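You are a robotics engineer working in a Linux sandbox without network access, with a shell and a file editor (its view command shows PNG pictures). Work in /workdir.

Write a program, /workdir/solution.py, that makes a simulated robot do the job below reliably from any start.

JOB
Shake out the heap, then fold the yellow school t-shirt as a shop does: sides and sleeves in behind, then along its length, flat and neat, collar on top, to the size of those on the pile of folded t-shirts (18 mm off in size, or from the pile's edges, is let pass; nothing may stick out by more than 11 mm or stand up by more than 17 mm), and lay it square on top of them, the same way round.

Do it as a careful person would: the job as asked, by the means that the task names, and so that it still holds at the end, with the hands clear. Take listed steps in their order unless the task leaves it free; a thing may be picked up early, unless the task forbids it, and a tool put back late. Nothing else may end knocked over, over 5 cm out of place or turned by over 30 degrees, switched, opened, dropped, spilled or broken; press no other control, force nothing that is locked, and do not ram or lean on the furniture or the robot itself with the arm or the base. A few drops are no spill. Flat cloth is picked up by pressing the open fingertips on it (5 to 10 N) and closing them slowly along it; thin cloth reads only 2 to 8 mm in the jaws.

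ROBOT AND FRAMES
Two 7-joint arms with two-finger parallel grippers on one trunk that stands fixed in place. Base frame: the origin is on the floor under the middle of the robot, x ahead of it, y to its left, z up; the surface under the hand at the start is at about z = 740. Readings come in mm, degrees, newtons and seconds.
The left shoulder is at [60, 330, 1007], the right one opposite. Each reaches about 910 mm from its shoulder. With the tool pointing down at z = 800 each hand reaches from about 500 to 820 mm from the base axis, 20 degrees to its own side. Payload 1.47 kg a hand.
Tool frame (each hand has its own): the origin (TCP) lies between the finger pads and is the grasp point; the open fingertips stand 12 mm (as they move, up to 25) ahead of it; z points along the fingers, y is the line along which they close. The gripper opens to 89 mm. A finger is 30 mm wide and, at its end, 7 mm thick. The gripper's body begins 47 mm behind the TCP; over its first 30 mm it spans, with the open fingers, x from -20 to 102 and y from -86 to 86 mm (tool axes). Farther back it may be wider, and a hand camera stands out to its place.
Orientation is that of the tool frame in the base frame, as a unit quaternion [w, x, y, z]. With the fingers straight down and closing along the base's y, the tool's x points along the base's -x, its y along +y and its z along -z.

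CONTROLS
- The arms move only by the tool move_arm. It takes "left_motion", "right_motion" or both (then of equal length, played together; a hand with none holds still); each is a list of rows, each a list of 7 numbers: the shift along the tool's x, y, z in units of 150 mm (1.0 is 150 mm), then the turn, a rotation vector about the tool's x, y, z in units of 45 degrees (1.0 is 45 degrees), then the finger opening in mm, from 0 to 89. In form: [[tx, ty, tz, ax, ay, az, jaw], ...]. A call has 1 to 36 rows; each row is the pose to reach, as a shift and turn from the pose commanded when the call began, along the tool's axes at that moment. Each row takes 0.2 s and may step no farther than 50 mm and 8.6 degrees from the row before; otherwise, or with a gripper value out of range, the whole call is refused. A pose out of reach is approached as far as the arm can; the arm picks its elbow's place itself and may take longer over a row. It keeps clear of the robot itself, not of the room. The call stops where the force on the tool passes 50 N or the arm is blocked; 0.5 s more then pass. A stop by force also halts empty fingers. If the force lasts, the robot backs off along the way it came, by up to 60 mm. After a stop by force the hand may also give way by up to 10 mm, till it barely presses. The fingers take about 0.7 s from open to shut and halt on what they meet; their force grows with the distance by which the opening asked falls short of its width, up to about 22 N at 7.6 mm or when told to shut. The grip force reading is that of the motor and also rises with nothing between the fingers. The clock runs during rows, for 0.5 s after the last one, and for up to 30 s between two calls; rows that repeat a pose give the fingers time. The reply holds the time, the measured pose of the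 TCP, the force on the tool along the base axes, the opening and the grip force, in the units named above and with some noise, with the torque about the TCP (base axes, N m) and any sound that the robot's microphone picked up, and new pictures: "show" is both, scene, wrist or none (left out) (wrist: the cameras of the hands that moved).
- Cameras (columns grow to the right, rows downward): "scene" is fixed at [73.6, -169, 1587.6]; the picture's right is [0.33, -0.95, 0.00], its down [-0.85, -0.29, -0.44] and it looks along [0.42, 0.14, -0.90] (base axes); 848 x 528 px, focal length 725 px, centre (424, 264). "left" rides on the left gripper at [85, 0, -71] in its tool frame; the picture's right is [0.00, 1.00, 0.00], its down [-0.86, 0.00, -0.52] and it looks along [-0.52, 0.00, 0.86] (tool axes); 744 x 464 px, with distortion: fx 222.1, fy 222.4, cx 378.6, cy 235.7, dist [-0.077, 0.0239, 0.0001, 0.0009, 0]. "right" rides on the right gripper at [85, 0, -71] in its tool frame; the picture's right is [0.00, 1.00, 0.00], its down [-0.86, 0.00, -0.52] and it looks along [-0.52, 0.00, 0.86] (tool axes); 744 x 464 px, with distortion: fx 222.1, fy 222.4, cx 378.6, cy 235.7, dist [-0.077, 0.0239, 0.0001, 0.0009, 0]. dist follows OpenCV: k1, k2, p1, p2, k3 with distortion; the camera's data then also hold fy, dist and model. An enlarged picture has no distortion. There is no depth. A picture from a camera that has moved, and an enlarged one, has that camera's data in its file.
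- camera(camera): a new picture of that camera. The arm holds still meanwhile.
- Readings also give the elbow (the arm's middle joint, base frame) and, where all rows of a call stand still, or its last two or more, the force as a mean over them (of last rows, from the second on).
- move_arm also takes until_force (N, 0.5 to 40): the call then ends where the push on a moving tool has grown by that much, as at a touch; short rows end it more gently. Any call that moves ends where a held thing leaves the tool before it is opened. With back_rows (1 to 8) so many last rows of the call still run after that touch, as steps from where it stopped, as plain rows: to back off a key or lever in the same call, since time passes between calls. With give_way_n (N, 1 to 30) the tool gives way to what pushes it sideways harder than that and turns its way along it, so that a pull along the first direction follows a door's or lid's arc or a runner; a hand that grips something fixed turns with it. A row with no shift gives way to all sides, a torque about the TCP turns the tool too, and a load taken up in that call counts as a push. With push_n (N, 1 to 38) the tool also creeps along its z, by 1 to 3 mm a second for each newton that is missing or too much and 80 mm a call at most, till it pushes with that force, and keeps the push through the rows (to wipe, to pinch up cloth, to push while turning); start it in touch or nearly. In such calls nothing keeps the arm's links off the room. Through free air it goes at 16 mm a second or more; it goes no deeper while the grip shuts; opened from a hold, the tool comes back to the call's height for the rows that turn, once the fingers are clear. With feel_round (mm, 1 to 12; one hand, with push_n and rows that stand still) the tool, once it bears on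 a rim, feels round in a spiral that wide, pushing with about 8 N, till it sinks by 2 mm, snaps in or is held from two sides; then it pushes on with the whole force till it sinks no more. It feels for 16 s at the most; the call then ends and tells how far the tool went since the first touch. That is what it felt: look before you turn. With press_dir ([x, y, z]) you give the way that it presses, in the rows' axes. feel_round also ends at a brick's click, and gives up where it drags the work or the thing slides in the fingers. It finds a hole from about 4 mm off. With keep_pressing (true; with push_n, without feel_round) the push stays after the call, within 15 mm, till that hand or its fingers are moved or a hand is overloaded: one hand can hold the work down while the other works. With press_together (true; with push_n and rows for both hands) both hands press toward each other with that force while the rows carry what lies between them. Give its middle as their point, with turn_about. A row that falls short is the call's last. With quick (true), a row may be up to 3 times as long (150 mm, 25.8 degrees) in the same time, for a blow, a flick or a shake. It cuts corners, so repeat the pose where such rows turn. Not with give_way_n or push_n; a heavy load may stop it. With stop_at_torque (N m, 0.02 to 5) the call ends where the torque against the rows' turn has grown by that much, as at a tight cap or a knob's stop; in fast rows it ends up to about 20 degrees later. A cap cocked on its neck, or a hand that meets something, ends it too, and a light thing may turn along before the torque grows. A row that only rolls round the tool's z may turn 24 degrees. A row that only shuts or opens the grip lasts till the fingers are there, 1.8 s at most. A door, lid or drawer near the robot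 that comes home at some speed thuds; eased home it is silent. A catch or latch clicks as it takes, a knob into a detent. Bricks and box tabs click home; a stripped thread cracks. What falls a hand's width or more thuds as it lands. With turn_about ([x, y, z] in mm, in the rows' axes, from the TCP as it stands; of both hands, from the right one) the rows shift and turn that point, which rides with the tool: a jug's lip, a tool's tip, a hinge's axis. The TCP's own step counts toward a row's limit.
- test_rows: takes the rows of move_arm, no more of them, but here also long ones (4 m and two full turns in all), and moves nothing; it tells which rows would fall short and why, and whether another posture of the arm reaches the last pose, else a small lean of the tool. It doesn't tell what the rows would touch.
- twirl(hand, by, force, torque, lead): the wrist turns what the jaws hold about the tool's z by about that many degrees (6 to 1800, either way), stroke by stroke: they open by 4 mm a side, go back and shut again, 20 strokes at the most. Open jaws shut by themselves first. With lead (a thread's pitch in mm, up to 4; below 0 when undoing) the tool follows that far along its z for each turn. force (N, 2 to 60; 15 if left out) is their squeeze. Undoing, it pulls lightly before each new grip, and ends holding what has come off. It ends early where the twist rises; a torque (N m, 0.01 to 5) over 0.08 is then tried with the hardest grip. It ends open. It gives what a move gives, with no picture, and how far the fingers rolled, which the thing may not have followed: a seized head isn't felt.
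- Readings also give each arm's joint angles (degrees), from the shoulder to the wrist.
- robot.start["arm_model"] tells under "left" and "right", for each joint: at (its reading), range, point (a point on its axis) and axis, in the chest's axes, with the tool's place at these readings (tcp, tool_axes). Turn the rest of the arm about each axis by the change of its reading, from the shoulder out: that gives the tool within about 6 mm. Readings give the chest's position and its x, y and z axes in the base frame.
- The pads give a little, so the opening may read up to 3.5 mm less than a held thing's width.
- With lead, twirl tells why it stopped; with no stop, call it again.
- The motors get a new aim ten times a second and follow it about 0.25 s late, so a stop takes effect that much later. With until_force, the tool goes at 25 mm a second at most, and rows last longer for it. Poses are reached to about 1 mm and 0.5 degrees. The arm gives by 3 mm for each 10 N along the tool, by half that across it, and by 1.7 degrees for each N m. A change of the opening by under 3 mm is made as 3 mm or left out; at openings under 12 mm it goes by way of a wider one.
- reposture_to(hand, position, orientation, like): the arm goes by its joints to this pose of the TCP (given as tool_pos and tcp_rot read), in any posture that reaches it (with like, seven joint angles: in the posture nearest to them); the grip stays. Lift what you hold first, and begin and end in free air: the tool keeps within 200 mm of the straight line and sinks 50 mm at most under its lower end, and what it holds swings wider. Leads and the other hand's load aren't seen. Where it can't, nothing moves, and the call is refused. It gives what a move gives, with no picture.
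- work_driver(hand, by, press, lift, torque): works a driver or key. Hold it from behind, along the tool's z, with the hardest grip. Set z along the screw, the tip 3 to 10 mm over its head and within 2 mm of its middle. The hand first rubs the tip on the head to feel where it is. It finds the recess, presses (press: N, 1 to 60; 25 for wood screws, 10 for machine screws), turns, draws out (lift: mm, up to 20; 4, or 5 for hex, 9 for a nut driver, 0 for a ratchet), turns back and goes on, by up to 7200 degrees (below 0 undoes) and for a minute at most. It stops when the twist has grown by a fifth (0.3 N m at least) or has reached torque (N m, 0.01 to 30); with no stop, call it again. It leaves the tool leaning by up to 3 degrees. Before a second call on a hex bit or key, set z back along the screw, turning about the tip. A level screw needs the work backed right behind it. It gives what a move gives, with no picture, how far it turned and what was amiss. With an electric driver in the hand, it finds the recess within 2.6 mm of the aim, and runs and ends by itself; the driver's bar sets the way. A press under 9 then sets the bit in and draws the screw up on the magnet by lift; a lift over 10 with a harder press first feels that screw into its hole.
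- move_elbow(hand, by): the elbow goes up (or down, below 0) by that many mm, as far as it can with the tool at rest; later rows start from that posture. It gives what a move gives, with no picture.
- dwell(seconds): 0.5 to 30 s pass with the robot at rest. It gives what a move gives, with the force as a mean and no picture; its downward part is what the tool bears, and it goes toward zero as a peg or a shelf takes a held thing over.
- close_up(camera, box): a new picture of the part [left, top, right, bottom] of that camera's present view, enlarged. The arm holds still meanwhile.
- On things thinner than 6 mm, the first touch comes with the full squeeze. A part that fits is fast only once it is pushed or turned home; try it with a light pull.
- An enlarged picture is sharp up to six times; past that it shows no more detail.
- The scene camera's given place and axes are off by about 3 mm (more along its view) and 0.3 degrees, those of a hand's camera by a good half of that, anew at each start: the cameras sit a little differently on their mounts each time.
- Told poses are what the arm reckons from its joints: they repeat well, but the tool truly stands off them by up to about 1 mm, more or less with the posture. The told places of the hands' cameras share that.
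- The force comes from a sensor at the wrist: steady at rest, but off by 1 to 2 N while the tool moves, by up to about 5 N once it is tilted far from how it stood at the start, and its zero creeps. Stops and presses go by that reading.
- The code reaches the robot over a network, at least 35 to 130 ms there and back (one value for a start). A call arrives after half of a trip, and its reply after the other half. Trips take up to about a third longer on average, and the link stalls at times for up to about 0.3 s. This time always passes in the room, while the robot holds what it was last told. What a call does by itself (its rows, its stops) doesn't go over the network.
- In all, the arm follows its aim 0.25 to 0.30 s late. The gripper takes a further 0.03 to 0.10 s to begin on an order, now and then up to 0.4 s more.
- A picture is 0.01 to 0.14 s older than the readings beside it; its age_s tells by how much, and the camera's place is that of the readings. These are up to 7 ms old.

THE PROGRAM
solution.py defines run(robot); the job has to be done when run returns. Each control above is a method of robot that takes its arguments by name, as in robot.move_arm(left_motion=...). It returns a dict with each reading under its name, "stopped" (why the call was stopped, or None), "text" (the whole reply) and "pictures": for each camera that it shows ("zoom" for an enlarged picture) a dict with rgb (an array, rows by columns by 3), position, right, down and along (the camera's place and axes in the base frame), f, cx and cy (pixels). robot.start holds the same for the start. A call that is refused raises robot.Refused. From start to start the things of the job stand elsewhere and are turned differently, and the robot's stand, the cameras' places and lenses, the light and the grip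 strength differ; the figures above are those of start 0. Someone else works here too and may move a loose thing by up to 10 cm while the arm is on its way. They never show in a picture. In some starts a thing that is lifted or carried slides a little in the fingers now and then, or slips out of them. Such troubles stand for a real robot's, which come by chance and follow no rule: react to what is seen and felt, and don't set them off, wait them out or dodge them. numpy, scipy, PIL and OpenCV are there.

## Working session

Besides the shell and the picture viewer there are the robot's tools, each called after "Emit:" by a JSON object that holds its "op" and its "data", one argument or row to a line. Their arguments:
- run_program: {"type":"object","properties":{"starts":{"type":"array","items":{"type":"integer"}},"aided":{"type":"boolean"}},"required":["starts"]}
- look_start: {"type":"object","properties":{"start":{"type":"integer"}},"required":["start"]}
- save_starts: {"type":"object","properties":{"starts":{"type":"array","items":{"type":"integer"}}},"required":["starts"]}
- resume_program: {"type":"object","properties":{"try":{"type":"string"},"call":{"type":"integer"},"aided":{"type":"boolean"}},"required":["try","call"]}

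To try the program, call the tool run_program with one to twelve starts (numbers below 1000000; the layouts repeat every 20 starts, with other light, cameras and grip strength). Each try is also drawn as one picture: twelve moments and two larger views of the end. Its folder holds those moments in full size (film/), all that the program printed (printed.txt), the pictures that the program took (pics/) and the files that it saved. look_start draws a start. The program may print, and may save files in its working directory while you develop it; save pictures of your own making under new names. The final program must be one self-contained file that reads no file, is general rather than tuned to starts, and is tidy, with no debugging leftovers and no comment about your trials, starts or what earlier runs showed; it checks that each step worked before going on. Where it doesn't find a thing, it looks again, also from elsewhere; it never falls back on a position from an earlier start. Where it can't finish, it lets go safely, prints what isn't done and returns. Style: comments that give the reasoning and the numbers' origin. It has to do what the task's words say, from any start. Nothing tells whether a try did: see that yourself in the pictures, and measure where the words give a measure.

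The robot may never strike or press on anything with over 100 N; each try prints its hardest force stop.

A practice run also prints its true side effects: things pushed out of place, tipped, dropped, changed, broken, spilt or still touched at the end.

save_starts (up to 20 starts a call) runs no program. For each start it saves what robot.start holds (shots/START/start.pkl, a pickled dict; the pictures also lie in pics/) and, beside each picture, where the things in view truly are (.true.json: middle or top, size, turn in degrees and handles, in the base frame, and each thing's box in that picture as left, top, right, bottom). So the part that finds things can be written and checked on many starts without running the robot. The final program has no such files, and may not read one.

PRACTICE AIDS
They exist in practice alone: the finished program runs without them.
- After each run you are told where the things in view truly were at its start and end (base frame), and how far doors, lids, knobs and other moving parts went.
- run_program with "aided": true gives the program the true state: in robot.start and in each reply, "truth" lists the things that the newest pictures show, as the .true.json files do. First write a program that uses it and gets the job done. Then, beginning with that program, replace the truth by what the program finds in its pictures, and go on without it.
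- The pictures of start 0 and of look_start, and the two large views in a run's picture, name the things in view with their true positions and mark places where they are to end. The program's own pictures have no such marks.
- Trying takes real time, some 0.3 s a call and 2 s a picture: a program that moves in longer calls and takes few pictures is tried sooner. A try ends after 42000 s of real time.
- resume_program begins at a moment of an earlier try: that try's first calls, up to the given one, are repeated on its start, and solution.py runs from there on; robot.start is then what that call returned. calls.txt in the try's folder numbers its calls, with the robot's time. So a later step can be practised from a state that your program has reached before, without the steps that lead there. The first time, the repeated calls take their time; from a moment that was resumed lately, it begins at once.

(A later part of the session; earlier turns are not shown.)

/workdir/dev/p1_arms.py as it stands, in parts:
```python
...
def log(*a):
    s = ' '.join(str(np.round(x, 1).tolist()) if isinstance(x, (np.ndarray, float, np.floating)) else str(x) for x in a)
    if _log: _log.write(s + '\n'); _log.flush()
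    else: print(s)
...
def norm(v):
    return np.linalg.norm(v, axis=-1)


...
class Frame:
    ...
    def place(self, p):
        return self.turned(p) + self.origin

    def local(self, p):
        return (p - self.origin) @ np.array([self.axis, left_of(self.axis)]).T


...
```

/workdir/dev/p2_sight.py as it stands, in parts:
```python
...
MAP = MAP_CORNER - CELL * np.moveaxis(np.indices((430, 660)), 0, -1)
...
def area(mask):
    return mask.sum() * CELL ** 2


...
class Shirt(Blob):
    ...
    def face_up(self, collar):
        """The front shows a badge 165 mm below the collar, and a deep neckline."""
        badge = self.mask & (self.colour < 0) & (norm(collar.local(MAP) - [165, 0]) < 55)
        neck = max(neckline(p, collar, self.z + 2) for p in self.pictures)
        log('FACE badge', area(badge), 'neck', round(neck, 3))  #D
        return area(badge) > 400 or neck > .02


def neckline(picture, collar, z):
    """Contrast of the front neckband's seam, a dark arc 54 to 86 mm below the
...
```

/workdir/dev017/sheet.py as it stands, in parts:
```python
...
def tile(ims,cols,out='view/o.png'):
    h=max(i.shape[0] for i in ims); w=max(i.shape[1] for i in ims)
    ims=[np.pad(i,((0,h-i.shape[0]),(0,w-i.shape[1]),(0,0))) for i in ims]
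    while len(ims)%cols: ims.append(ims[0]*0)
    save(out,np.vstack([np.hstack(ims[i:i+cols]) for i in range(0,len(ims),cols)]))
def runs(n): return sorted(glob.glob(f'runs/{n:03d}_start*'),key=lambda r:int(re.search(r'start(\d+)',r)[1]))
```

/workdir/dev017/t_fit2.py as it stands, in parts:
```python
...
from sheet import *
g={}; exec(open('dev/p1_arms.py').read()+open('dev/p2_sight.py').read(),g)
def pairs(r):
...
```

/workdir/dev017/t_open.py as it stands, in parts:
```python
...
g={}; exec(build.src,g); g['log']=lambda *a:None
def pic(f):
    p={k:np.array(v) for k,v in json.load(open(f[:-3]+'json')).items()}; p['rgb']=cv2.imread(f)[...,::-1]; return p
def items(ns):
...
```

```bash
cd /workdir; cat dev/p1_arms.py; cat dev/build.py
```

```text
"""Shake out a heaped t-shirt, fold it as a shop does and lay it on the pile.

1. Open it: hang it from a corner, take the opposite corner too and lay it
   down; then take it by the shoulders, and last by the hem, till it lies flat
   on its face.
2. Fold the sides and sleeves onto its back, then the collar end over the hem.
3. Tow the bundle onto the pile by a corner. Hung from one hand it would
   pleat, and only the right arm reaches the pile.

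Every step is checked in the hand cameras and done again if it went wrong.
Lengths are in mm, angles in degrees and places in the base frame.
"""
import contextlib
import itertools

import cv2
import numpy as np
from scipy.spatial import cKDTree
from scipy.spatial.transform import Rotation
#D<
import json, os, time, traceback
_log = open('log.txt', 'a') if os.path.exists('printed.txt') else None
START = int(os.getcwd().split('start')[-1].split('_')[0]) if 'start' in os.getcwd() else int(os.environ.get('ST', 0))
def log(*a):
    s = ' '.join(str(np.round(x, 1).tolist()) if isinstance(x, (np.ndarray, float, np.floating)) else str(x) for x in a)
    if _log: _log.write(s + '\n'); _log.flush()
    else: print(s)
TAG = ['']
def tag(t): TAG[0] = t
def keep(arms, hand, reply):
    p = reply['pictures']['zoom']; name = f'z_{arms.n:03d}_{TAG[0]}_{hand}'
    if _log:
        cv2.imwrite(name + '.png', p['rgb'][..., ::-1]); json.dump({k: np.asarray(x).tolist() for k, x in p.items() if k != 'rgb'}, open(name + '.json', 'w'))
    for t in reply.get('truth') or []:
        if 'yellow' in t['name'] and arms.noted != arms.clock:
            log('SNAP', TAG[0], 'n', arms.n, 'own', t['own_corners'], 'neck', t['neck'], 'open', t['lies_open'], 'top', t['top_z'], 'mid', t['centre'], 'corners', t['corners']); arms.noted = arms.clock
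        if 'blue' in t['name'] and (t['centre'], t['yaw']) != arms.blue:
            arms.blue = t['centre'], t['yaw']; log('BLUE', t['centre'], t['yaw'] + 90)
def peek(arms, hand, t, box=(250, 130, 510, 330)):
    tag(t); arms.zoom(hand, box)
#D>

HANDS = ("left", "right")
SIDE = {"left": 1, "right": -1}
SHOULDER = {hand: np.array([60., 330. * SIDE[hand], 1007.]) for hand in HANDS}
TABLE = 740.
TABLE_LOW, TABLE_HIGH = np.array([200., -780.]), np.array([900., 420.])
# The shirt is worked on along this line: within reach of both hands, and with
# its 540 mm span clear of the pile and of the table's left edge.
WORK_Y = 40.
# With these yaws the hand cameras stand outward, so that they cannot meet.
OUTWARD = {hand: 270. * SIDE[hand] for hand in HANDS}
FINGERS_DOWN = np.diag([-1., 1., -1.])
QUICK = 140.  # mm a row; quick rows may be 150 long, plain ones 50
ONE_LAYER = 1.2  # shut jaws read 2 mm or more on cloth, and about 0 on nothing


class Setback(Exception):
    """A step did not work out."""


# ------------------------------------------------------------------ geometry

def norm(v):
    return np.linalg.norm(v, axis=-1)


def unit(v):
    return np.asarray(v, float) / max(norm(v), 1e-9)


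def heading(v):
    return float(np.degrees(np.arctan2(v[1], v[0])))


def way(angle):
    return np.array([np.cos(np.radians(angle)), np.sin(np.radians(angle))])


def left_of(v):
    return np.array([-v[1], v[0]])


def wrap(angle):
    return (angle + 180) % 360 - 180


class Frame:
    """A place and a heading on the table."""

    def __init__(self, origin, angle):
        self.origin, self.angle = np.array(origin, float), float(angle)

    @property
    def axis(self):
        return way(self.angle)

    def turned(self, v):
        return np.asarray(v, float) @ np.array([self.axis, left_of(self.axis)])

    def place(self, p):
        return self.turned(p) + self.origin

    def local(self, p):
        return (p - self.origin) @ np.array([self.axis, left_of(self.axis)]).T


# ------------------------------------------------------------------ the arms
# A pose is [x, y, z, yaw, lean toward x, lean toward y, jaw opening]. The yaw
# is not wrapped, so it also tells how far the wrist is wound up.

def orientation(yaw, lean):
    tilt = Rotation.from_rotvec([lean[1], -lean[0], 0], degrees=True)
    turn = Rotation.from_euler("z", yaw, degrees=True)
    return (tilt * turn).as_matrix() @ FINGERS_DOWN


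def tip_length(jaw):
    """How far the fingertips stand ahead of the TCP: they swing on 55 mm
    links, from 12 mm wide open to 25 mm nearly shut."""
    return np.sqrt(55. ** 2 - (jaw / 2 - 8.9) ** 2) - 29.7


def wrist_from_shoulder(hand, tcp, tool_z):
    """By the arm model the wrist is 247 mm behind the TCP and 76 mm aside."""
    v = tcp - 247 * tool_z - SHOULDER[hand]
    return v - 76 * unit(v - (v @ tool_z) * tool_z)


def lean_to_reach(hand, tcp, lean=(0, 0), limit=628):
    """Add the least outward lean that brings the wrist into reach (649 at most)."""
    out = unit((tcp - SHOULDER[hand])[:2])
    for extra in range(91):
        total = np.add(lean, extra * out)
        if norm(wrist_from_shoulder(hand, tcp, orientation(0, total)[:, 2])) <= limit:
            break
    return total


def pose(hand, xy, z, yaw, jaw, lean=(0, 0)):
    tcp = np.array([*xy, z], float)
    return np.array([*tcp, yaw, *lean_to_reach(hand, tcp, lean), jaw])


def tips_at(hand, xy, height, yaw, jaw, lean=(0, 0)):
    """The pose that has the fingertips' middle at xy, so high over the table."""
    tips, total = np.array([*xy, TABLE + height]), lean
    for _ in range(3):
        tcp = tips - orientation(yaw, total)[:, 2] * tip_length(jaw)
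        total = lean_to_reach(hand, tcp, lean, limit=640)
    # A leaning finger, 30 mm wide, touches down with a corner first.
    tcp[2] += 15 * np.sin(np.radians(abs(total @ way(yaw))))
    return np.array([*tcp, yaw, *total, jaw])


def view_pose(hand, x=480., y=None):
    """From here the hand's camera sees the work area, and the hand is aside."""
    y = WORK_Y + 270 * SIDE[hand] if y is None else y
    return pose(hand, (x, y), 1120, OUTWARD[hand], 89, (0, -12 * SIDE[hand]))


def winding(hand, xy, yaw):
    """The last joint's angle, near enough; its range is 175 to either side."""
    return SIDE[hand] * (yaw - heading(xy - SHOULDER[hand][:2])) - 180


def hull(hand, q):
    """Balls (centres, radii) that cover fingers, gripper, camera and arm."""
    turn, jaw = orientation(q[3], q[4:6]), q[6] / 2
    tool = np.array([[0, jaw, -3, 22], [0, -jaw, -3, 22], [0, jaw + 18, -60, 30],
                     [0, -jaw - 18, -60, 30], [0, 0, -100, 55], [0, 0, -160, 48],
                     [0, 0, -230, 55], [88, 0, -75, 30], [55, 0, -115, 24]], float)
    wrist = wrist_from_shoulder(hand, q[:3], turn[:, 2])
    span, along = np.clip(norm(wrist), 100, 648), unit(wrist)
    # Upper arm 298, forearm 351, elbow up.
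    foot = (298 ** 2 - 351 ** 2 + span ** 2) / (2 * span)
    up = unit(np.array([0, 0, 1.]) - along[2] * along)
    elbow = foot * along + np.sqrt(max(298 ** 2 - foot ** 2, 0)) * up
    arm = SHOULDER[hand] + np.vstack([np.linspace(wrist, elbow, 6),
                                      np.linspace(elbow, [0, 0, 0], 5)[1:],
                                      [[0, 0, -90], [0, 0, -180]]])
    return (np.vstack([q[:3] + tool[:, :3] @ turn.T, arm]),
            np.r_[tool[:, 3], np.full(len(arm), 66.)])


def clearance(left, right):
    (a, a_radii), (b, b_radii) = hull("left", left), hull("right", right)
    return (norm(a[:, None] - b) - a_radii[:, None] - b_radii).min()


def leg(poses=None, step=48., rows=1):
    """A straight move of the given hands, at so many mm a row at most."""
    return poses or {}, step, rows


class Arms:
    """Turns legs between absolute poses into the robot's relative rows."""

    def __init__(self, robot):
        self.robot, self.reply = robot, robot.start
        self.aim = {hand: view_pose(hand) for hand in HANDS}
        self.exact = False  # whether self.aim is just what the robot aims at
        self.n = 0; self.noted = self.blue = None  #D

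    @property
    def clock(self):
        return self.reply["clock"]

    def position(self, hand):
        return np.array(self.reply[hand + "_tool_pos"], float)

    def rotation(self, hand):
        w, x, y, z = self.reply[hand + "_tcp_rot"]
        return Rotation.from_quat([x, y, z, w]).as_matrix()

    def holds(self, hand):
        return self.aim[hand][6] < 1 and self.reply[hand + "_opening"] > ONE_LAYER

    def check_hold(self, hands):
        if not all(self.holds(hand) for hand in hands):
            raise Setback("the cloth is not in the fingers")

    def at(self, hand, xy=None, z=None, yaw=None, jaw=None):
        """The hand's present pose, but for what is given."""
        q = self.aim[hand]
        return pose(hand, q[:2] if xy is None else xy, q[2] if z is None else z,
                    q[3] if yaw is None else yaw, q[6] if jaw is None else jaw)

    def reposture(self, hands=HANDS):
        """Go to the aims by the joints, elbows up. That keeps the shoulders off
        their limits and makes the aims exact again after a stopped call."""
        for hand in hands:
            q = self.aim[hand]
            x, y, z, w = Rotation.from_matrix(orientation(q[3], q[4:6])).as_quat()
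            swing = -SIDE[hand] * heading(q[:2] - SHOULDER[hand][:2])
            try:
                self.reply = self.robot.reposture_to(
                    hand=hand, position=q[:3].tolist(), orientation=np.r_[w, x, y, z].tolist(),
                    like=[swing, 10, 0, 90, 0, 80, float(winding(hand, q[:2], q[3]))])
            except self.robot.Refused as refusal:
                log('REFUSED', refusal)  #D
                self.aim_at_readings(hand)
                raise Setback(f"a move was refused: {refusal}") from refusal
            self.n += 1; log(f'  #{self.n} reposture t', self.clock)  #D
        self.exact = True

    def aim_at_readings(self, hand):
        turn, q = self.rotation(hand), self.aim[hand]
        lean = unit(turn[:2, 2]) * np.degrees(np.arccos(np.clip(-turn[2, 2], -1, 1)))
        yaw = heading((FINGERS_DOWN @ orientation(0, lean).T @ turn @ FINGERS_DOWN)[:, 0])
        # The last joint's reading tells which of the equal yaws it is.
        near = (SIDE[hand] * (180 + self.reply[hand + "_joint angles"][6])
                + heading(self.position(hand) - SHOULDER[hand]))
        self.aim[hand] = np.array([*self.position(hand), near + wrap(yaw - near), *lean, q[6]])
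        self.exact = False

    def rows(self, legs):
        """The poses of both hands, row by row."""
        rows = [np.array([self.aim[hand] for hand in HANDS])]
        for poses, step, least in legs:
            begin = rows[-1]
            end = np.array([poses.get(hand, q) for hand, q in zip(HANDS, begin)])
            turn = 8. if step < 50 else 22.  # of the 8.6 or 25.8 allowed
            count = max(least, norm((end - begin)[:, :3]).max() / step,
                        norm((end - begin)[:, 3:6]).max() / turn)
            rows += list(np.linspace(begin, end, int(np.ceil(count - 1e-6)) + 1)[1:])
        return np.array(rows[1:])

    def gap(self, legs):
        return min(clearance(*row) for row in self.rows(legs))

    def go(self, *legs, until_force=None):
        gap = self.gap(legs)
        if gap < min(5, clearance(*self.aim.values()) - 1):
            raise Setback("the arms would meet")
        rows = self.rows(legs)
        hands = [hand for hand in HANDS if any(hand in poses for poses, _, _ in legs)]
        for first in range(0, len(rows), 36):
            paths = {hand: rows[first:first + 36, HANDS.index(hand)] for hand in hands}
            t0, c0 = time.time(), self.clock  #D
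            self.play(paths, until_force)
            self.n += 1; log(f"  #{self.n} rows {len(rows)} t {self.clock} dt {self.clock - c0:.1f} real {time.time() - t0:.0f} gap {gap:.0f}", self.reply['stopped'] or '', *[l for l in self.reply['text'].split('\n') if any(w in l for w in ('reach', 'sound', 'slip', 'short', 'left the'))])  #D
            for h in hands: log('     ', h, self.aim[h], 'off', self.position(h) - self.aim[h][:3], 'open', self.reply[h + '_opening'], 'F', np.array(self.reply[h + '_contact_force']))  #D
            # The arm gives by 3 mm for 10 N, so 12 mm off is no ordinary press.
            astray = any(norm(self.position(h) - self.aim[h][:3]) > 12 for h in hands)
            if astray or self.reply["stopped"] or "out of reach" in self.reply["text"]:
                for hand in hands:
                    self.aim_at_readings(hand)
                if not until_force and (astray or self.reply["stopped"]):
                    raise Setback("a move was cut short")
                if self.reply["stopped"]:
                    return

    def play(self, paths, until_force):
        call = {"until_force": until_force} if until_force else {}
        for hand, path in paths.items():
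            path = np.vstack([self.aim[hand], path])
            turns = np.array([orientation(q[3], q[4:6]) for q in path])
            shift = (path[:, :3] - path[0, :3]) @ turns[0]
            turn = Rotation.from_matrix(turns[0].T @ turns)
            if (norm(np.diff(shift, axis=0)).max() > 49.5
                    or np.degrees((turn[:-1].inv() * turn[1:]).magnitude()).max() > 8.5):
                call["quick"] = True
            call[hand + "_motion"] = np.c_[shift / 150, turn.as_rotvec(degrees=True) / 45,
                                           path[:, 6].clip(0, 89)][1:].tolist()
        try:
            self.reply = self.robot.move_arm(**call)
        except self.robot.Refused as refusal:
            raise Setback(f"a move was refused: {refusal}") from refusal
        self.aim.update({hand: path[-1].copy() for hand, path in paths.items()})

    def zoom(self, hand, box):
        reply = self.robot.close_up(camera=hand, box=[int(edge) for edge in box])
        self.n += 1; keep(self, hand, reply)  #D
        return reply["pictures"]["zoom"]

    def zoom_on(self, hand, xy, z, radius):
        """A picture of a disc; the camera's nominal data do for framing it."""
        turn = self.rotation(hand)
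        camera = dict(position=self.position(hand) + turn @ [85, 0, -71], right=turn[:, 1],
                      down=turn @ [-.856, 0, -.517], along=turn @ [-.517, 0, .856],
                      f=222., cx=378., cy=236.)
        u, v = project(camera, [[*(xy + radius * way(a)), z] for a in range(0, 360, 30)])
        # Below row 268 the fingers come into view.
        return self.zoom(hand, [u.min().clip(0, 680), v.min().clip(0, 200),
                                u.max().clip(60, 744), v.max().clip(60, 268)])
import sys,re
src=''.join(open(f'/workdir/dev/{n}.py').read() for n in ('p1_arms','p2_sight','p3_moves','p4_job'))
def strip(src):
    src=re.sub(r'(?ms)^ *#D<\n.*?^ *#D>\n','',src)
    return ''.join(l for l in src.splitlines(True) if not l.rstrip().endswith('#D'))
if __name__=='__main__':
    out=strip(src) if 'final' in sys.argv else src
    compile(out,'solution.py','exec'); open('/workdir/solution.py','w').write(out); print(len(out.splitlines()),'lines')
```

```bash
cd /workdir; ls runs | tail -20; ls runs/017_start72 | head -80 | tr '\n' ' '; cat dev/t_ready.py | head -30; cat dev/sheet.py
```

```text
014_start69
014_start70
014_start71
015_start63
016_start62
017_start72
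017_start73
017_start74
017_start75
017_start76
017_start77
017_start78
017_start79
017_start80
017_start81
017_start82
017_start83
018_start72
019_start72
020_start72
calls.txt film film.png log.txt pics printed.txt solution.py z_004_pile_right.json z_004_pile_right.png z_006_look_left.json z_006_look_left.png z_007_look_right.json z_007_look_right.png z_011_tail_right.json z_011_tail_right.png z_020_look_left.json z_020_look_left.png z_021_look_right.json z_021_look_right.png z_026_look_left.json z_026_look_left.png z_027_look_right.json z_027_look_right.png z_036_look_left.json z_036_look_left.png z_037_look_right.json z_037_look_right.png z_044_look_left.json z_044_look_left.png z_045_look_right.json z_045_look_right.png z_050_hemfold_left.json z_050_hemfold_left.png z_055_hemfold_right.json z_055_hemfold_right.png z_059_hems_left.json z_059_hems_left.png z_060_hems_right.json z_060_hems_right.png z_064_sleevefold_left.json z_064_sleevefold_left.png z_068_sleevefold_right.json z_068_sleevefold_right.png z_070_sleeves_left.json z_070_sleeves_left.png z_071_sleeves_right.json z_071_sleeves_right.png z_075_length_left.json z_075_length_left.png z_076_length_right.json z_076_length_right.png z_078_folded_right.json z_078_folded_right.png z_080_pile_right.json z_080_pile_right.png z_086_arrived_right.json z_086_arrived_right.png z_088_placed_right.json z_088_placed_right.png z_090_stereo_right.json z_090_stereo_right.png z_092_placed_right.json z_092_placed_right.png import sys; sys.path.insert(0,'/workdir/dev')
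from t_open import *
def one(it):
    n,s,k,fs,own,neck=it; sh=g['Shirt']([pic(f) for f in fs]); fits=g['fit_parts'](sh); L=[]
    g['log']=lambda *a:L.append([np.round(x,2).tolist() if not isinstance(x,str) else x for x in a])
    ok=g['lies_ready'](sh,fits,1)
    if not L: return None
    f=fits['body']; gr=[f.local(g['side_grip'](sh,f,h,'sleeve').spot).round().tolist() for h in ('left','right')]
    return f'{n} {s} {k} {ok} len {L[0][1]:.0f} span {L[0][3]:.0f} {L[0][4]:.0f} out {L[0][6]:.0f} {L[1][1:] if len(L)>1 else ""} {gr}'
if __name__=='__main__':
    for r in Pool(2).map(one,items([int(a) for a in sys.argv[1:]])):
        if r: print(r)
import sys,glob; sys.path.insert(0,'/workdir/dev')
from vis import *
def sheet(files,out='view/o.png',w=400,cols=4,orth=False,box=(180,920,-420,500)):
    ims=[]
    for f in files:
        p=load(f)
        im=ortho(p,742,*box,s=(box[3]-box[2])/w) if orth else cv2.resize(p['rgb'],(w,int(w*.623)),interpolation=cv2.INTER_AREA)
        im=np.ascontiguousarray(im); t=f.split('/'); cv2.putText(im,t[1][-7:]+' '+t[-1][:-4],(2,12),0,.42,(255,80,255),1); ims.append(im)
    ims=[i[:ims[0].shape[0],:ims[0].shape[1]] for i in ims]
    while len(ims)%cols: ims.append(ims[0]*0)
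    save(out,np.vstack([np.hstack(ims[i:i+cols]) for i in range(0,len(ims),cols)]))
import re,os
def snaps(run):
    out={}
    for l in open(run+'/log.txt'):
        m=re.match(r'SNAP (.*) n (\d+) own (.*) neck (.*) open (.*) top',l)
        if m: out[m[1]]=dict(n=int(m[2]),own=eval(m[3]),neck=eval(m[4]),open=m[5])
    return out
def fused(files,w=380,box=(180,860,-300,440),pts=None,label=''):
    s=(box[3]-box[2])/w; ims=[ortho(load(f),744,*box,s=s) for f in files]
    sc=[cv2.blur((np.minimum(i[...,0],i[...,1]).astype('f4')-i[...,2]>40).astype('f4'),(1,1))+.1*(i.max(2)>60) for i in ims]
    tot=[(x>.5).sum() for x in sc]; im=ims[int(np.argmax(tot))].copy()
    for k,p in enumerate(pts or []):
        c=(int((box[3]-p[1])/s),int((box[1]-p[0])/s)); cv2.circle(im,c,2,(255,0,0),-1); cv2.putText(im,'0123n'[k],(c[0]+3,c[1]),0,.45,(255,0,0),1)
    cv2.putText(im,label,(2,12),0,.45,(255,255,255),1); return im
def tile(ims,cols,out='view/o.png'):
    h=max(i.shape[0] for i in ims); w=max(i.shape[1] for i in ims)
    ims=[np.pad(i,((0,h-i.shape[0]),(0,w-i.shape[1]),(0,0))) for i in ims]
    while len(ims)%cols: ims.append(ims[0]*0)
    save(out,np.vstack([np.hstack(ims[i:i+cols]) for i in range(0,len(ims),cols)]))
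def runs(n): return sorted(glob.glob(f'runs/{n:03d}_start*'),key=lambda r:int(re.search(r'start(\d+)',r)[1]))
```

```bash
cd /workdir; head -20 dev/t_open.py; cat > dev/t_bundle.py <<'E'
import sys; sys.path.insert(0,'/workdir/dev')
from t_open import *
import glob,re
for n in map(int,sys.argv[1:]):
  for r in runs(n):
    boxes=[l for l in open(r+'/log.txt') if l.startswith('BOX')]
    out=[]
    for f in sorted(glob.glob(r+'/z_*_folded_right.png')+glob.glob(r+'/z_*_placed_right.png')):
        L=[]; g['log']=lambda *a:L.append(a)
        lev=740+11+(41 if 'placed' in f else 0)
        try:
            sh=g['Shirt']([pic(f)],lev); res=[]
            for guess in (0,180):
                b=g['Box'](sh,guess); L.clear()
                ok=sh.face_up(g['Frame'](b.place((b.size[0]/2,0)),b.angle+180))
                res.append((int(L[0][1]),L[0][3]))
            out.append((f.split('_')[-2][:2],res))
        except Exception as e: out.append(repr(e))
    print(r[5:],out)
E
python dev/t_bundle.py 17 18 19 20
```

```text
import sys,pickle,ast; sys.path.insert(0,'/workdir/dev')
from v import *
import build
from multiprocessing import Pool
g={}; exec(build.src,g); g['log']=lambda *a:None
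def pic(f):
    p={k:np.array(v) for k,v in json.load(open(f[:-3]+'json')).items()}; p['rgb']=cv2.imread(f)[...,::-1]; return p
def items(ns):
    out=[]
    for n in ns:
        for r in runs(n):
            s=r.split('start')[1]; L=open(r+'/log.txt').read()
            for fs in shots(n,s,'look'):
                if len(fs)<2: continue
                k=int(os.path.basename(fs[0]).split('_')[1]); m=re.search(rf'SNAP look n (?:{k}|{k+1}) own (\[\[.*?\]\]) neck (\[.*?\])',L)
                if m: out.append((n,s,k,fs,np.array(ast.literal_eval(m[1])),np.array(ast.literal_eval(m[2]))))
    return out
def one(it):
    n,s,k,fs,own,neck=it; sh=g['Shirt']([pic(f) for f in fs]); h=g['find_hem'](sh)
    if h is None: return f'{n} {s} {k} none true width {np.linalg.norm(own[0,:2]-own[1,:2]):.0f}',0
017_start72 [('fo', [(0, 0.03), (2828, 0.045)]), ('pl', [(0, 0.013), (0, 0.037)]), ('pl', [(0, 0.016), (0, 0.041)])]
017_start73 [('fo', [(0, 0.028), (2816, 0.044)]), ('pl', [(2740, 0.014), (0, 0.018)]), ('pl', [(2740, 0.012), (0, 0.016)])]
017_start74 [('fo', [(3432, 0.048), (0, 0.034)]), ('pl', [(3320, 0.047), (0, 0.037)]), ('pl', [(3300, 0.048), (0, 0.039)])]
017_start75 [('fo', [(0, 0.026), (2152, 0.019)]), ('pl', [(0, 0.015), (0, 0.038)]), ('pl', [(0, 0.012), (0, 0.031)])]
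017_start76 [('fo', [(0, 0.031), (2524, 0.035)]), ('pl', [(0, 0.018), (0, 0.036)]), ('pl', [(0, 0.017), (0, 0.036)])]
017_start77 [('fo', [(3212, 0.047), (0, 0.037)]), ('pl', [(3180, 0.049), (0, 0.034)]), ('pl', [(3208, 0.049), (0, 0.037)])]
017_start78 [('fo', [(2920, 0.046), (0, 0.029)]), ('pl', [(3068, 0.048), (0, 0.036)]), ('pl', [(3104, 0.047), (0, 0.039)])]
017_start79 [('fo', [(0, 0.034), (3536, 0.045)]), ('pl', [(3200, 0.045), (0, 0.04)]), ('pl', [(3092, 0.047), (0, 0.043)])]
017_start80 [('fo', [(0, 0.04), (3384, 0.042)]), ('pl', [(3296, 0.048), (0, 0.033)]), ('pl', [(3320, 0.047), (0, 0.033)])]
017_start81 [('fo', [(0, 0.036), (2476, 0.026)]), ('pl', [(0, 0.017), (0, 0.04)]), ('pl', [(0, 0.02), (0, 0.04)])]
017_start82 [('fo', [(0, 0.03), (2588, 0.044)]), ('pl', [(2572, 0.041), (0, 0.03)]), ('pl', [(2520, 0.013), (0, 0.014)])]
017_start83 [('fo', [(2460, 0.038), (0, 0.029)]), ('pl', [(0, 0.025), (0, 0.031)]), ('pl', [(0, 0.022), (0, 0.033)])]
018_start72 [('fo', [(0, 0.038), (2780, 0.03)])]
019_start72 [('fo', [(0, 0.036), (3108, 0.048)]), ('pl', [(0, 0.017), (0, 0.037)]), ('pl', [(0, 0.021), (0, 0.038)])]
020_start72 [('fo', [(0, 0.037), (3176, 0.046)]), ('pl', [(0, 0.014), (0, 0.038)]), ('pl', [(0, 0.01), (0, 0.04)])]
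```

```bash
cd /workdir; cat > dev/t_bundle.py <<'E'
import sys; sys.path.insert(0,'/workdir/dev')
from t_open import *
import glob,re
ims=[]
for n in map(int,sys.argv[1:]):
  for r in runs(n):
    T=open(r+'/log.txt').read(); m=re.findall(r'BLUE .*\] (\S+)',T); ang=float(m[-1]) if m else 0
    out=[]
    for f in sorted(glob.glob(r+'/z_*_placed_right.png'))[-1:]:
        L=[]; g['log']=lambda *a:L.append(a)
        sh=g['Shirt']([pic(f)],792); b=g['Box'](sh,ang); L.clear()
        ok=sh.face_up(g['Frame'](b.place((b.size[0]/2,0)),b.angle+180))
        out.append((round(ang),round(b.angle),int(L[0][1]),L[0][3]))
        im=pic(f)['rgb']; ims.append(cv2.resize(im,(300,int(300*im.shape[0]/im.shape[1])),interpolation=cv2.INTER_AREA))
    print(r[5:],out)
tile(ims,5)
E
python dev/t_bundle.py 17 19 20
```

```text
017_start72 [(15, 13, 0, 0.016)]
017_start73 [(33, 32, 2744, 0.012)]
017_start74 [(22, 25, 3300, 0.048)]
017_start75 [(-3, 1, 0, 0.012)]
017_start76 [(-26, -24, 0, 0.017)]
017_start77 [(7, 5, 3208, 0.049)]
017_start78 [(0, 1, 3104, 0.047)]
017_start79 [(-16, -16, 3092, 0.047)]
017_start80 [(33, 30, 3320, 0.047)]
017_start81 [(20, 17, 0, 0.02)]
017_start82 [(-4, -3, 2520, 0.013)]
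017_start83 [(3, 3, 0, 0.022)]
019_start72 [(14, 17, 0, 0.021)]
020_start72 [(13, 17, 0, 0.01)]
```

View /workdir/view/o.png

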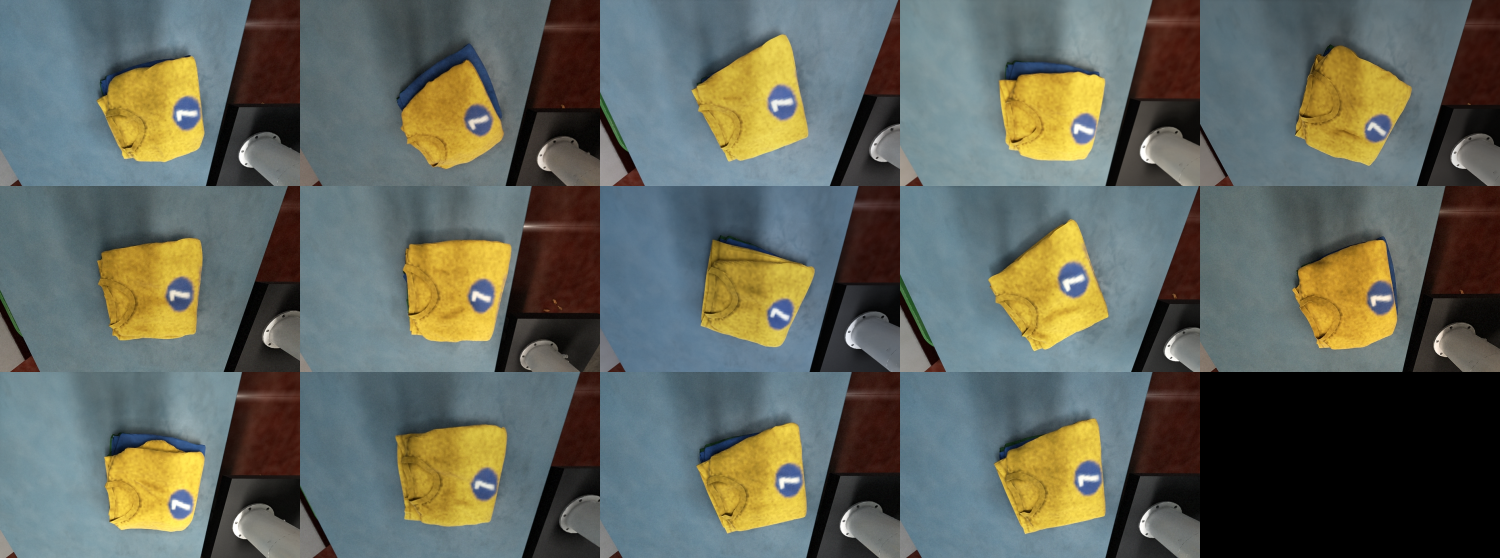

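```bash
cd /workdir; cat > dev/t_badge.py <<'E'
import sys; sys.path.insert(0,'/workdir/dev')
from t_open import *
import glob,re
for n in (17,19,20):
  for r in runs(n):
    T=open(r+'/log.txt').read(); m=re.findall(r'BLUE .*\] (\S+)',T); ang=float(m[-1]) if m else 0
    out=[]
    for f in sorted(glob.glob(r+'/z_*_folded_right.png'))[-1:]+sorted(glob.glob(r+'/z_*_placed_right.png'))[-1:]:
        pl='placed' in f
        sh=g['Shirt']([pic(f)],792 if pl else 751); best=None
        for a in ([ang] if pl else [0,180]):
            b=g['Box'](sh,a); fr=g['Frame'](b.place((b.size[0]/2,0)),b.angle+180); loc=fr.local(g['MAP'])
            m=(sh.colour<0)&(abs(loc[...,1])<70)&(loc[...,0]>110)&(loc[...,0]<b.size[0]-4)
            m2=(sh.colour<0)&(g['norm'](loc-[190,0])<35)
            if m.sum()>50: out.append((loc[m].mean(0).round().tolist(),int(m.sum()*4),int(m2.sum()*4),round(b.size[0])))
    print(r[5:],out)
for it in items([17]):
    n,s,k,fs,own,neck=it; sh=g['Shirt']([pic(f) for f in fs]); f=g['fit_parts'](sh)['body']
    if f.shown>.85:
        loc=f.local(g['MAP']); m=(sh.colour<0)&(abs(loc[...,1])<90)&(loc[...,0]>90)&(loc[...,0]<300)
        print(s,k,loc[m].mean(0).round().tolist() if m.any() else None,int(m.sum()*4),int(((sh.colour<0)&(g['norm'](loc-[190,0])<35)).sum()*4),end=' | ')
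E
python dev/t_badge.py
```

```text
017_start72 [([194.0, -0.0], 3104, 2984, 236), ([199.0, -3.0], 3568, 2724, 232)]
017_start73 [([188.0, -8.0], 2860, 2388, 235), ([184.0, -24.0], 3348, 1732, 229)]
017_start74 [([187.0, -4.0], 3476, 3036, 234), ([192.0, -7.0], 3632, 3000, 236)]
017_start75 [([201.0, -5.0], 2696, 2208, 238), ([207.0, -18.0], 3284, 1744, 238)]
017_start76 [([199.0, -0.0], 3088, 2588, 242), ([201.0, -2.0], 3284, 2536, 234)]
017_start77 [([183.0, -1.0], 3212, 2556, 233), ([188.0, 1.0], 3208, 2892, 233)]
017_start78 [([185.0, 6.0], 2920, 2508, 233), ([185.0, 6.0], 3104, 2572, 230)]
017_start79 [([189.0, -7.0], 3728, 3112, 235), ([200.0, -12.0], 4228, 2936, 239)]
017_start80 [([180.0, 7.0], 3384, 2464, 230), ([185.0, 11.0], 3372, 2476, 232)]
017_start81 [([198.0, -4.0], 2892, 2484, 240), ([200.0, -5.0], 3048, 2284, 231)]
017_start82 [([193.0, -10.0], 2828, 2352, 237), ([194.0, -24.0], 3524, 1892, 232)]
017_start83 [([201.0, -5.0], 3172, 2480, 240), ([207.0, -8.0], 3164, 2040, 238)]
019_start72 [([194.0, -1.0], 3452, 3076, 236), ([206.0, -5.0], 3520, 2284, 241)]
020_start72 [([194.0, -0.0], 3516, 3092, 236), ([209.0, -4.0], 3468, 2060, 242)]
72 36 [191.0, -2.0] 4144 3596 | 72 44 None 0 0 | 73 74 None 0 0 | 74 45 None 0 0 | 75 60 None 0 0 | 75 77 None 0 0 | 76 28 None 0 0 | 77 40 [177.0, 2.0] 3768 2564 | 77 49 None 0 0 | 78 30 [171.0, 1.0] 3568 2288 | 78 41 None 0 0 | 79 32 [190.0, -3.0] 4256 3708 | 79 38 None 0 0 | 79 49 [186.0, -3.0] 4212 3600 | 79 55 None 0 0 | 80 36 None 0 0 | 81 28 None 0 0 | 82 26 None 0 0 | 82 32 [190.0, -4.0] 3660 3236 | 82 38 None 0 0 | 83 45 None 0 0 | 
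```

```bash
cd /workdir; python - <<'E'
p='dev/p2_sight.py'; s=open(p).read()
s=s.replace('''"""The front shows a badge 165 mm below the collar, and a deep neckline."""
        badge = self.mask & (self.colour < 0) & (norm(collar.local(MAP) - [165, 0]) < 55)''','''"""The front shows a deep neckline and, 190 mm below the collar, a badge
        of some 3000 square mm."""
        badge = (self.colour < 0) & (norm(collar.local(MAP) - [190, 0]) < 35)''')
s=s.replace("return area(badge) > 400 or neck > .02","return area(badge) > 600 or neck > .02")
open(p,'w').write(s)
E
python dev/build.py; K=0 CASE=1 ST=3 Q=TOW,SETBACK python dev/mock3.py | tail -5
```

```text
1325 lines
TOW 34 620 800 steer 51 stretch 0 entry 50 run 853
TOW 42 460 800 steer 48 stretch 0 entry 47 run 826
off [15.  8.] turn 3 size [238. 213.] bulge 1 edges 19
Not done: the collar is not on top
clock 143
```

Emit:
{"op": "run_program", "data": {
  "starts": [84,85,86,87,88,89,90,91,92,93,94,95],
  "aided": true
}}

```text
start 84: the program ran to its end; ended at 221 s after 100 calls; force stops 0; side effects: none; picture: runs/021_start84/film.png
truly, at the start (base frame, mm): yellow school t-shirt middle [401.0, -80.0, 775.0], its own corners (two of the hem, then the upper outer ends) [[482.0, -85.0, 742.0], [406.0, -103.0, 741.0], [384.0, 18.0, 741.0], [462.0, -153.0, 743.0]], the middle of its top edge [310.0, -27.0, 741.0], 17% lying open; folded blue t-shirt middle [375.0, -449.0, 771.0], turned -75.0 degrees; folded green t-shirt middle [382.0, -452.0, 750.0], turned -78.0 degrees
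truly, at the end (base frame, mm): yellow school t-shirt middle [370.0, -456.0, 791.0], its own corners (two of the hem, then the upper outer ends) [[484.0, -399.0, 791.0], [492.0, -471.0, 787.0], [357.0, -438.0, 786.0], [385.0, -485.0, 793.0]], the middle of its top edge [482.0, -442.0, 793.0], 29% lying open; folded blue t-shirt middle [375.0, -449.0, 771.0], turned -75.0 degrees; folded green t-shirt middle [382.0, -453.0, 750.0], turned -78.0 degrees
off [ 3. -7.] turn -4 size [236. 219.] bulge 4 edges 12
Done: the shirt lies folded on the pile.

start 85: the program ran to its end; ended at 180 s after 88 calls; force stops 0; side effects: none; picture: runs/021_start85/film.png
truly, at the start (base frame, mm): yellow school t-shirt middle [420.0, -82.0, 777.0], its own corners (two of the hem, then the upper outer ends) [[432.0, -150.0, 742.0], [402.0, -105.0, 742.0], [410.0, 28.0, 741.0], [483.0, -96.0, 745.0]], the middle of its top edge [427.0, -48.0, 798.0], 16% lying open; folded blue t-shirt middle [394.0, -408.0, 771.0], turned -78.0 degrees; folded green t-shirt middle [401.0, -412.0, 750.0], turned -81.0 degrees
truly, at the end (base frame, mm): yellow school t-shirt middle [379.0, -405.0, 792.0], its own corners (two of the hem, then the upper outer ends) [[490.0, -347.0, 785.0], [513.0, -428.0, 792.0], [358.0, -376.0, 791.0], [359.0, -418.0, 786.0]], the middle of its top edge [504.0, -390.0, 789.0], 31% lying open; folded blue t-shirt middle [394.0, -408.0, 771.0], turned -78.0 degrees; folded green t-shirt middle [401.0, -412.0, 750.0], turned -81.0 degrees
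off [1. 6.] turn 0 size [241. 222.] bulge 9 edges 12
Done: the shirt lies folded on the pile.

start 86: the program ran to its end; ended at 234 s after 108 calls; force stops 0; side effects: none; picture: runs/021_start86/film.png
truly, at the start (base frame, mm): yellow school t-shirt middle [419.0, -60.0, 775.0], its own corners (two of the hem, then the upper outer ends) [[338.0, -55.0, 742.0], [414.0, -37.0, 741.0], [436.0, -158.0, 741.0], [358.0, 13.0, 743.0]], the middle of its top edge [510.0, -113.0, 741.0], 17% lying open; folded blue t-shirt middle [515.0, -426.0, 771.0], turned -62.0 degrees; folded green t-shirt middle [523.0, -427.0, 750.0], turned -64.0 degrees
truly, at the end (base frame, mm): yellow school t-shirt middle [510.0, -431.0, 791.0], its own corners (two of the hem, then the upper outer ends) [[591.0, -357.0, 789.0], [634.0, -419.0, 790.0], [490.0, -398.0, 796.0], [520.0, -460.0, 786.0]], the middle of its top edge [614.0, -382.0, 788.0], 30% lying open; folded blue t-shirt middle [515.0, -426.0, 771.0], turned -62.0 degrees; folded green t-shirt middle [523.0, -428.0, 750.0], turned -64.0 degrees
off [ 3. -1.] turn 0 size [232. 221.] bulge 6 edges 10
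Done: the shirt lies folded on the pile.

start 87: the program ran to its end; ended at 182 s after 93 calls; force stops 0; side effects: none; picture: runs/021_start87/film.png
truly, at the start (base frame, mm): yellow school t-shirt middle [420.0, -82.0, 777.0], its own corners (two of the hem, then the upper outer ends) [[432.0, -150.0, 742.0], [402.0, -105.0, 742.0], [410.0, 28.0, 741.0], [483.0, -96.0, 745.0]], the middle of its top edge [427.0, -48.0, 798.0], 16% lying open; folded blue t-shirt middle [515.0, -463.0, 771.0], turned -82.0 degrees; folded green t-shirt middle [522.0, -468.0, 750.0], turned -85.0 degrees
truly, at the end (base frame, mm): yellow school t-shirt middle [466.0, 40.0, 777.0], its own corners (two of the hem, then the upper outer ends) [[448.0, 140.0, 746.0], [464.0, 89.0, 742.0], [485.0, 75.0, 808.0], [493.0, -6.0, 776.0]], the middle of its top edge [487.0, 40.0, 765.0], 15% lying open; folded blue t-shirt middle [515.0, -463.0, 771.0], turned -82.0 degrees; folded green t-shirt middle [522.0, -468.0, 750.0], turned -85.0 degrees
off [ 3. -9.] turn -3 size [233. 223.] bulge 7 edges 14
Done: the shirt lies folded on the pile.

start 88: the program ran to its end; ended at 168 s after 72 calls; force stops 0; side effects: none; picture: runs/021_start88/film.png
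truly, at the start (base frame, mm): yellow school t-shirt middle [400.0, -58.0, 777.0], its own corners (two of the hem, then the upper outer ends) [[388.0, 10.0, 742.0], [418.0, -35.0, 742.0], [410.0, -168.0, 741.0], [337.0, -44.0, 745.0]], the middle of its top edge [393.0, -92.0, 798.0], 16% lying open; folded blue t-shirt middle [455.0, -431.0, 771.0], turned -69.0 degrees; folded green t-shirt middle [463.0, -434.0, 750.0], turned -72.0 degrees
truly, at the end (base frame, mm): yellow school t-shirt middle [495.0, 30.0, 744.0], its own corners (two of the hem, then the upper outer ends) [[245.0, 205.0, 752.0], [247.0, -128.0, 752.0], [627.0, -133.0, 741.0], [588.0, 260.0, 743.0]], the middle of its top edge [717.0, 25.0, 742.0], 95% lying open; folded blue t-shirt middle [455.0, -431.0, 771.0], turned -69.0 degrees; folded green t-shirt middle [463.0, -434.0, 750.0], turned -72.0 degrees
Not done: the shirt would not lie flat

start 89: the program ran to its end; ended at 216 s after 101 calls; force stops 0; side effects: none; picture: runs/021_start89/film.png
truly, at the start (base frame, mm): yellow school t-shirt middle [420.0, -82.0, 777.0], its own corners (two of the hem, then the upper outer ends) [[432.0, -150.0, 742.0], [402.0, -105.0, 742.0], [410.0, 28.0, 741.0], [483.0, -96.0, 745.0]], the middle of its top edge [427.0, -48.0, 798.0], 16% lying open; folded blue t-shirt middle [431.0, -466.0, 771.0], turned -113.0 degrees; folded green t-shirt middle [434.0, -474.0, 750.0], turned -116.0 degrees
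truly, at the end (base frame, mm): yellow school t-shirt middle [419.0, -466.0, 792.0], its own corners (two of the hem, then the upper outer ends) [[535.0, -491.0, 791.0], [501.0, -572.0, 793.0], [440.0, -455.0, 787.0], [370.0, -434.0, 787.0]], the middle of its top edge [535.0, -503.0, 793.0], 30% lying open; folded blue t-shirt middle [430.0, -466.0, 771.0], turned -113.0 degrees; folded green t-shirt middle [434.0, -474.0, 750.0], turned -116.0 degrees
off [ 0. -3.] turn -2 size [235. 227.] bulge 6 edges 11
Done: the shirt lies folded on the pile.

start 90: the program ran to its end; ended at 192 s after 94 calls; force stops 0; side effects: none; picture: runs/021_start90/film.png
truly, at the start (base frame, mm): yellow school t-shirt middle [420.0, -82.0, 777.0], its own corners (two of the hem, then the upper outer ends) [[432.0, -150.0, 742.0], [402.0, -105.0, 742.0], [410.0, 28.0, 741.0], [483.0, -96.0, 745.0]], the middle of its top edge [427.0, -48.0, 798.0], 16% lying open
truly, at the end (base frame, mm): yellow school t-shirt middle [396.0, -527.0, 791.0], its own corners (two of the hem, then the upper outer ends) [[524.0, -531.0, 789.0], [491.0, -601.0, 790.0], [402.0, -490.0, 792.0], [379.0, -545.0, 786.0]], the middle of its top edge [517.0, -555.0, 790.0], 30% lying open; folded blue t-shirt middle [408.0, -531.0, 771.0], turned -101.0 degrees; folded green t-shirt middle [414.0, -537.0, 750.0], turned -104.0 degrees
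off [-3.  1.] turn -2 size [236. 225.] bulge 8 edges 9
Done: the shirt lies folded on the pile.

start 91: the program ran to its end; ended at 228 s after 107 calls; force stops 0; side effects: none; picture: runs/021_start91/film.png
truly, at the start (base frame, mm): yellow school t-shirt middle [420.0, -82.0, 777.0], its own corners (two of the hem, then the upper outer ends) [[432.0, -150.0, 742.0], [402.0, -105.0, 742.0], [410.0, 28.0, 741.0], [483.0, -96.0, 745.0]], the middle of its top edge [427.0, -48.0, 798.0], 16% lying open; folded blue t-shirt middle [419.0, -447.0, 771.0], turned -83.0 degrees; folded green t-shirt middle [425.0, -452.0, 750.0], turned -86.0 degrees
truly, at the end (base frame, mm): yellow school t-shirt middle [414.0, -447.0, 792.0], its own corners (two of the hem, then the upper outer ends) [[535.0, -408.0, 796.0], [545.0, -470.0, 793.0], [398.0, -429.0, 797.0], [358.0, -448.0, 794.0]], the middle of its top edge [537.0, -443.0, 800.0], 30% lying open; folded blue t-shirt middle [418.0, -448.0, 771.0], turned -83.0 degrees; folded green t-shirt middle [425.0, -452.0, 750.0], turned -86.0 degrees
off [9. 3.] turn -1 size [231. 221.] bulge 11 edges 15
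Done: the shirt lies folded on the pile.

start 92: the program ran to its end; ended at 224 s after 109 calls; force stops 0; side effects: none; picture: runs/021_start92/film.png
truly, at the start (base frame, mm): yellow school t-shirt middle [420.0, -82.0, 777.0], its own corners (two of the hem, then the upper outer ends) [[432.0, -150.0, 742.0], [402.0, -105.0, 742.0], [410.0, 28.0, 741.0], [483.0, -96.0, 745.0]], the middle of its top edge [427.0, -48.0, 798.0], 16% lying open; folded blue t-shirt middle [412.0, -448.0, 771.0], turned -77.0 degrees; folded green t-shirt middle [419.0, -452.0, 750.0], turned -79.0 degrees
truly, at the end (base frame, mm): yellow school t-shirt middle [391.0, -445.0, 792.0], its own corners (two of the hem, then the upper outer ends) [[508.0, -388.0, 788.0], [502.0, -462.0, 787.0], [372.0, -414.0, 797.0], [365.0, -470.0, 793.0]], the middle of its top edge [505.0, -415.0, 792.0], 30% lying open; folded blue t-shirt middle [412.0, -448.0, 771.0], turned -77.0 degrees; folded green t-shirt middle [419.0, -452.0, 750.0], turned -79.0 degrees
off [-3.  9.] turn 1 size [243. 216.] bulge 10 edges 14
Done: the shirt lies folded on the pile.

start 93: the program ran to its end; ended at 240 s after 112 calls; force stops 0; side effects: none; picture: runs/021_start93/film.png
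truly, at the start (base frame, mm): yellow school t-shirt middle [401.0, -80.0, 775.0], its own corners (two of the hem, then the upper outer ends) [[482.0, -85.0, 742.0], [406.0, -103.0, 741.0], [384.0, 18.0, 741.0], [462.0, -153.0, 743.0]], the middle of its top edge [310.0, -27.0, 741.0], 17% lying open; folded blue t-shirt middle [423.0, -424.0, 771.0], turned -58.0 degrees; folded green t-shirt middle [431.0, -425.0, 750.0], turned -61.0 degrees
truly, at the end (base frame, mm): yellow school t-shirt middle [400.0, -418.0, 792.0], its own corners (two of the hem, then the upper outer ends) [[486.0, -314.0, 791.0], [522.0, -384.0, 793.0], [361.0, -456.0, 787.0], [357.0, -434.0, 788.0]], the middle of its top edge [504.0, -362.0, 788.0], 30% lying open; folded blue t-shirt middle [423.0, -424.0, 771.0], turned -58.0 degrees; folded green t-shirt middle [431.0, -425.0, 750.0], turned -61.0 degrees
off [ 1. 13.] turn 5 size [239. 220.] bulge 9 edges 17
Done: the shirt lies folded on the pile.

start 94: the program ran to its end; ended at 173 s after 81 calls; force stops 0; side effects: none; picture: runs/021_start94/film.png
truly, at the start (base frame, mm): yellow school t-shirt middle [401.0, -80.0, 775.0], its own corners (two of the hem, then the upper outer ends) [[482.0, -85.0, 742.0], [406.0, -103.0, 741.0], [384.0, 18.0, 741.0], [462.0, -153.0, 743.0]], the middle of its top edge [310.0, -27.0, 741.0], 17% lying open; folded blue t-shirt middle [501.0, -429.0, 771.0], turned -68.0 degrees; folded green t-shirt middle [509.0, -432.0, 750.0], turned -71.0 degrees
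truly, at the end (base frame, mm): yellow school t-shirt middle [506.0, -443.0, 791.0], its own corners (two of the hem, then the upper outer ends) [[617.0, -385.0, 789.0], [626.0, -462.0, 791.0], [488.0, -428.0, 786.0], [512.0, -479.0, 790.0]], the middle of its top edge [619.0, -415.0, 789.0], 29% lying open; folded blue t-shirt middle [501.0, -429.0, 771.0], turned -68.0 degrees; folded green t-shirt middle [509.0, -432.0, 750.0], turned -71.0 degrees
off [  8. -14.] turn -7 size [227. 226.] bulge 9 edges 24
Not done: the folded shirt lies 24 mm from an edge of the pile

start 95: the program ran to its end; ended at 182 s after 82 calls; force stops 0; side effects: none; picture: runs/021_start95/film.png
truly, at the start (base frame, mm): yellow school t-shirt middle [401.0, -80.0, 775.0], its own corners (two of the hem, then the upper outer ends) [[482.0, -85.0, 742.0], [406.0, -103.0, 741.0], [384.0, 18.0, 741.0], [462.0, -153.0, 743.0]], the middle of its top edge [310.0, -27.0, 741.0], 17% lying open; folded blue t-shirt middle [422.0, -434.0, 771.0], turned -94.0 degrees; folded green t-shirt middle [428.0, -440.0, 750.0], turned -96.0 degrees
truly, at the end (base frame, mm): yellow school t-shirt middle [480.0, 36.0, 744.0], its own corners (two of the hem, then the upper outer ends) [[735.0, -134.0, 742.0], [735.0, 196.0, 749.0], [361.0, 190.0, 741.0], [342.0, -132.0, 745.0]], the middle of its top edge [257.0, 42.0, 742.0], 92% lying open; folded blue t-shirt middle [422.0, -434.0, 771.0], turned -94.0 degrees; folded green t-shirt middle [428.0, -440.0, 750.0], turned -96.0 degrees
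Not done: the shirt would not lie flat
```

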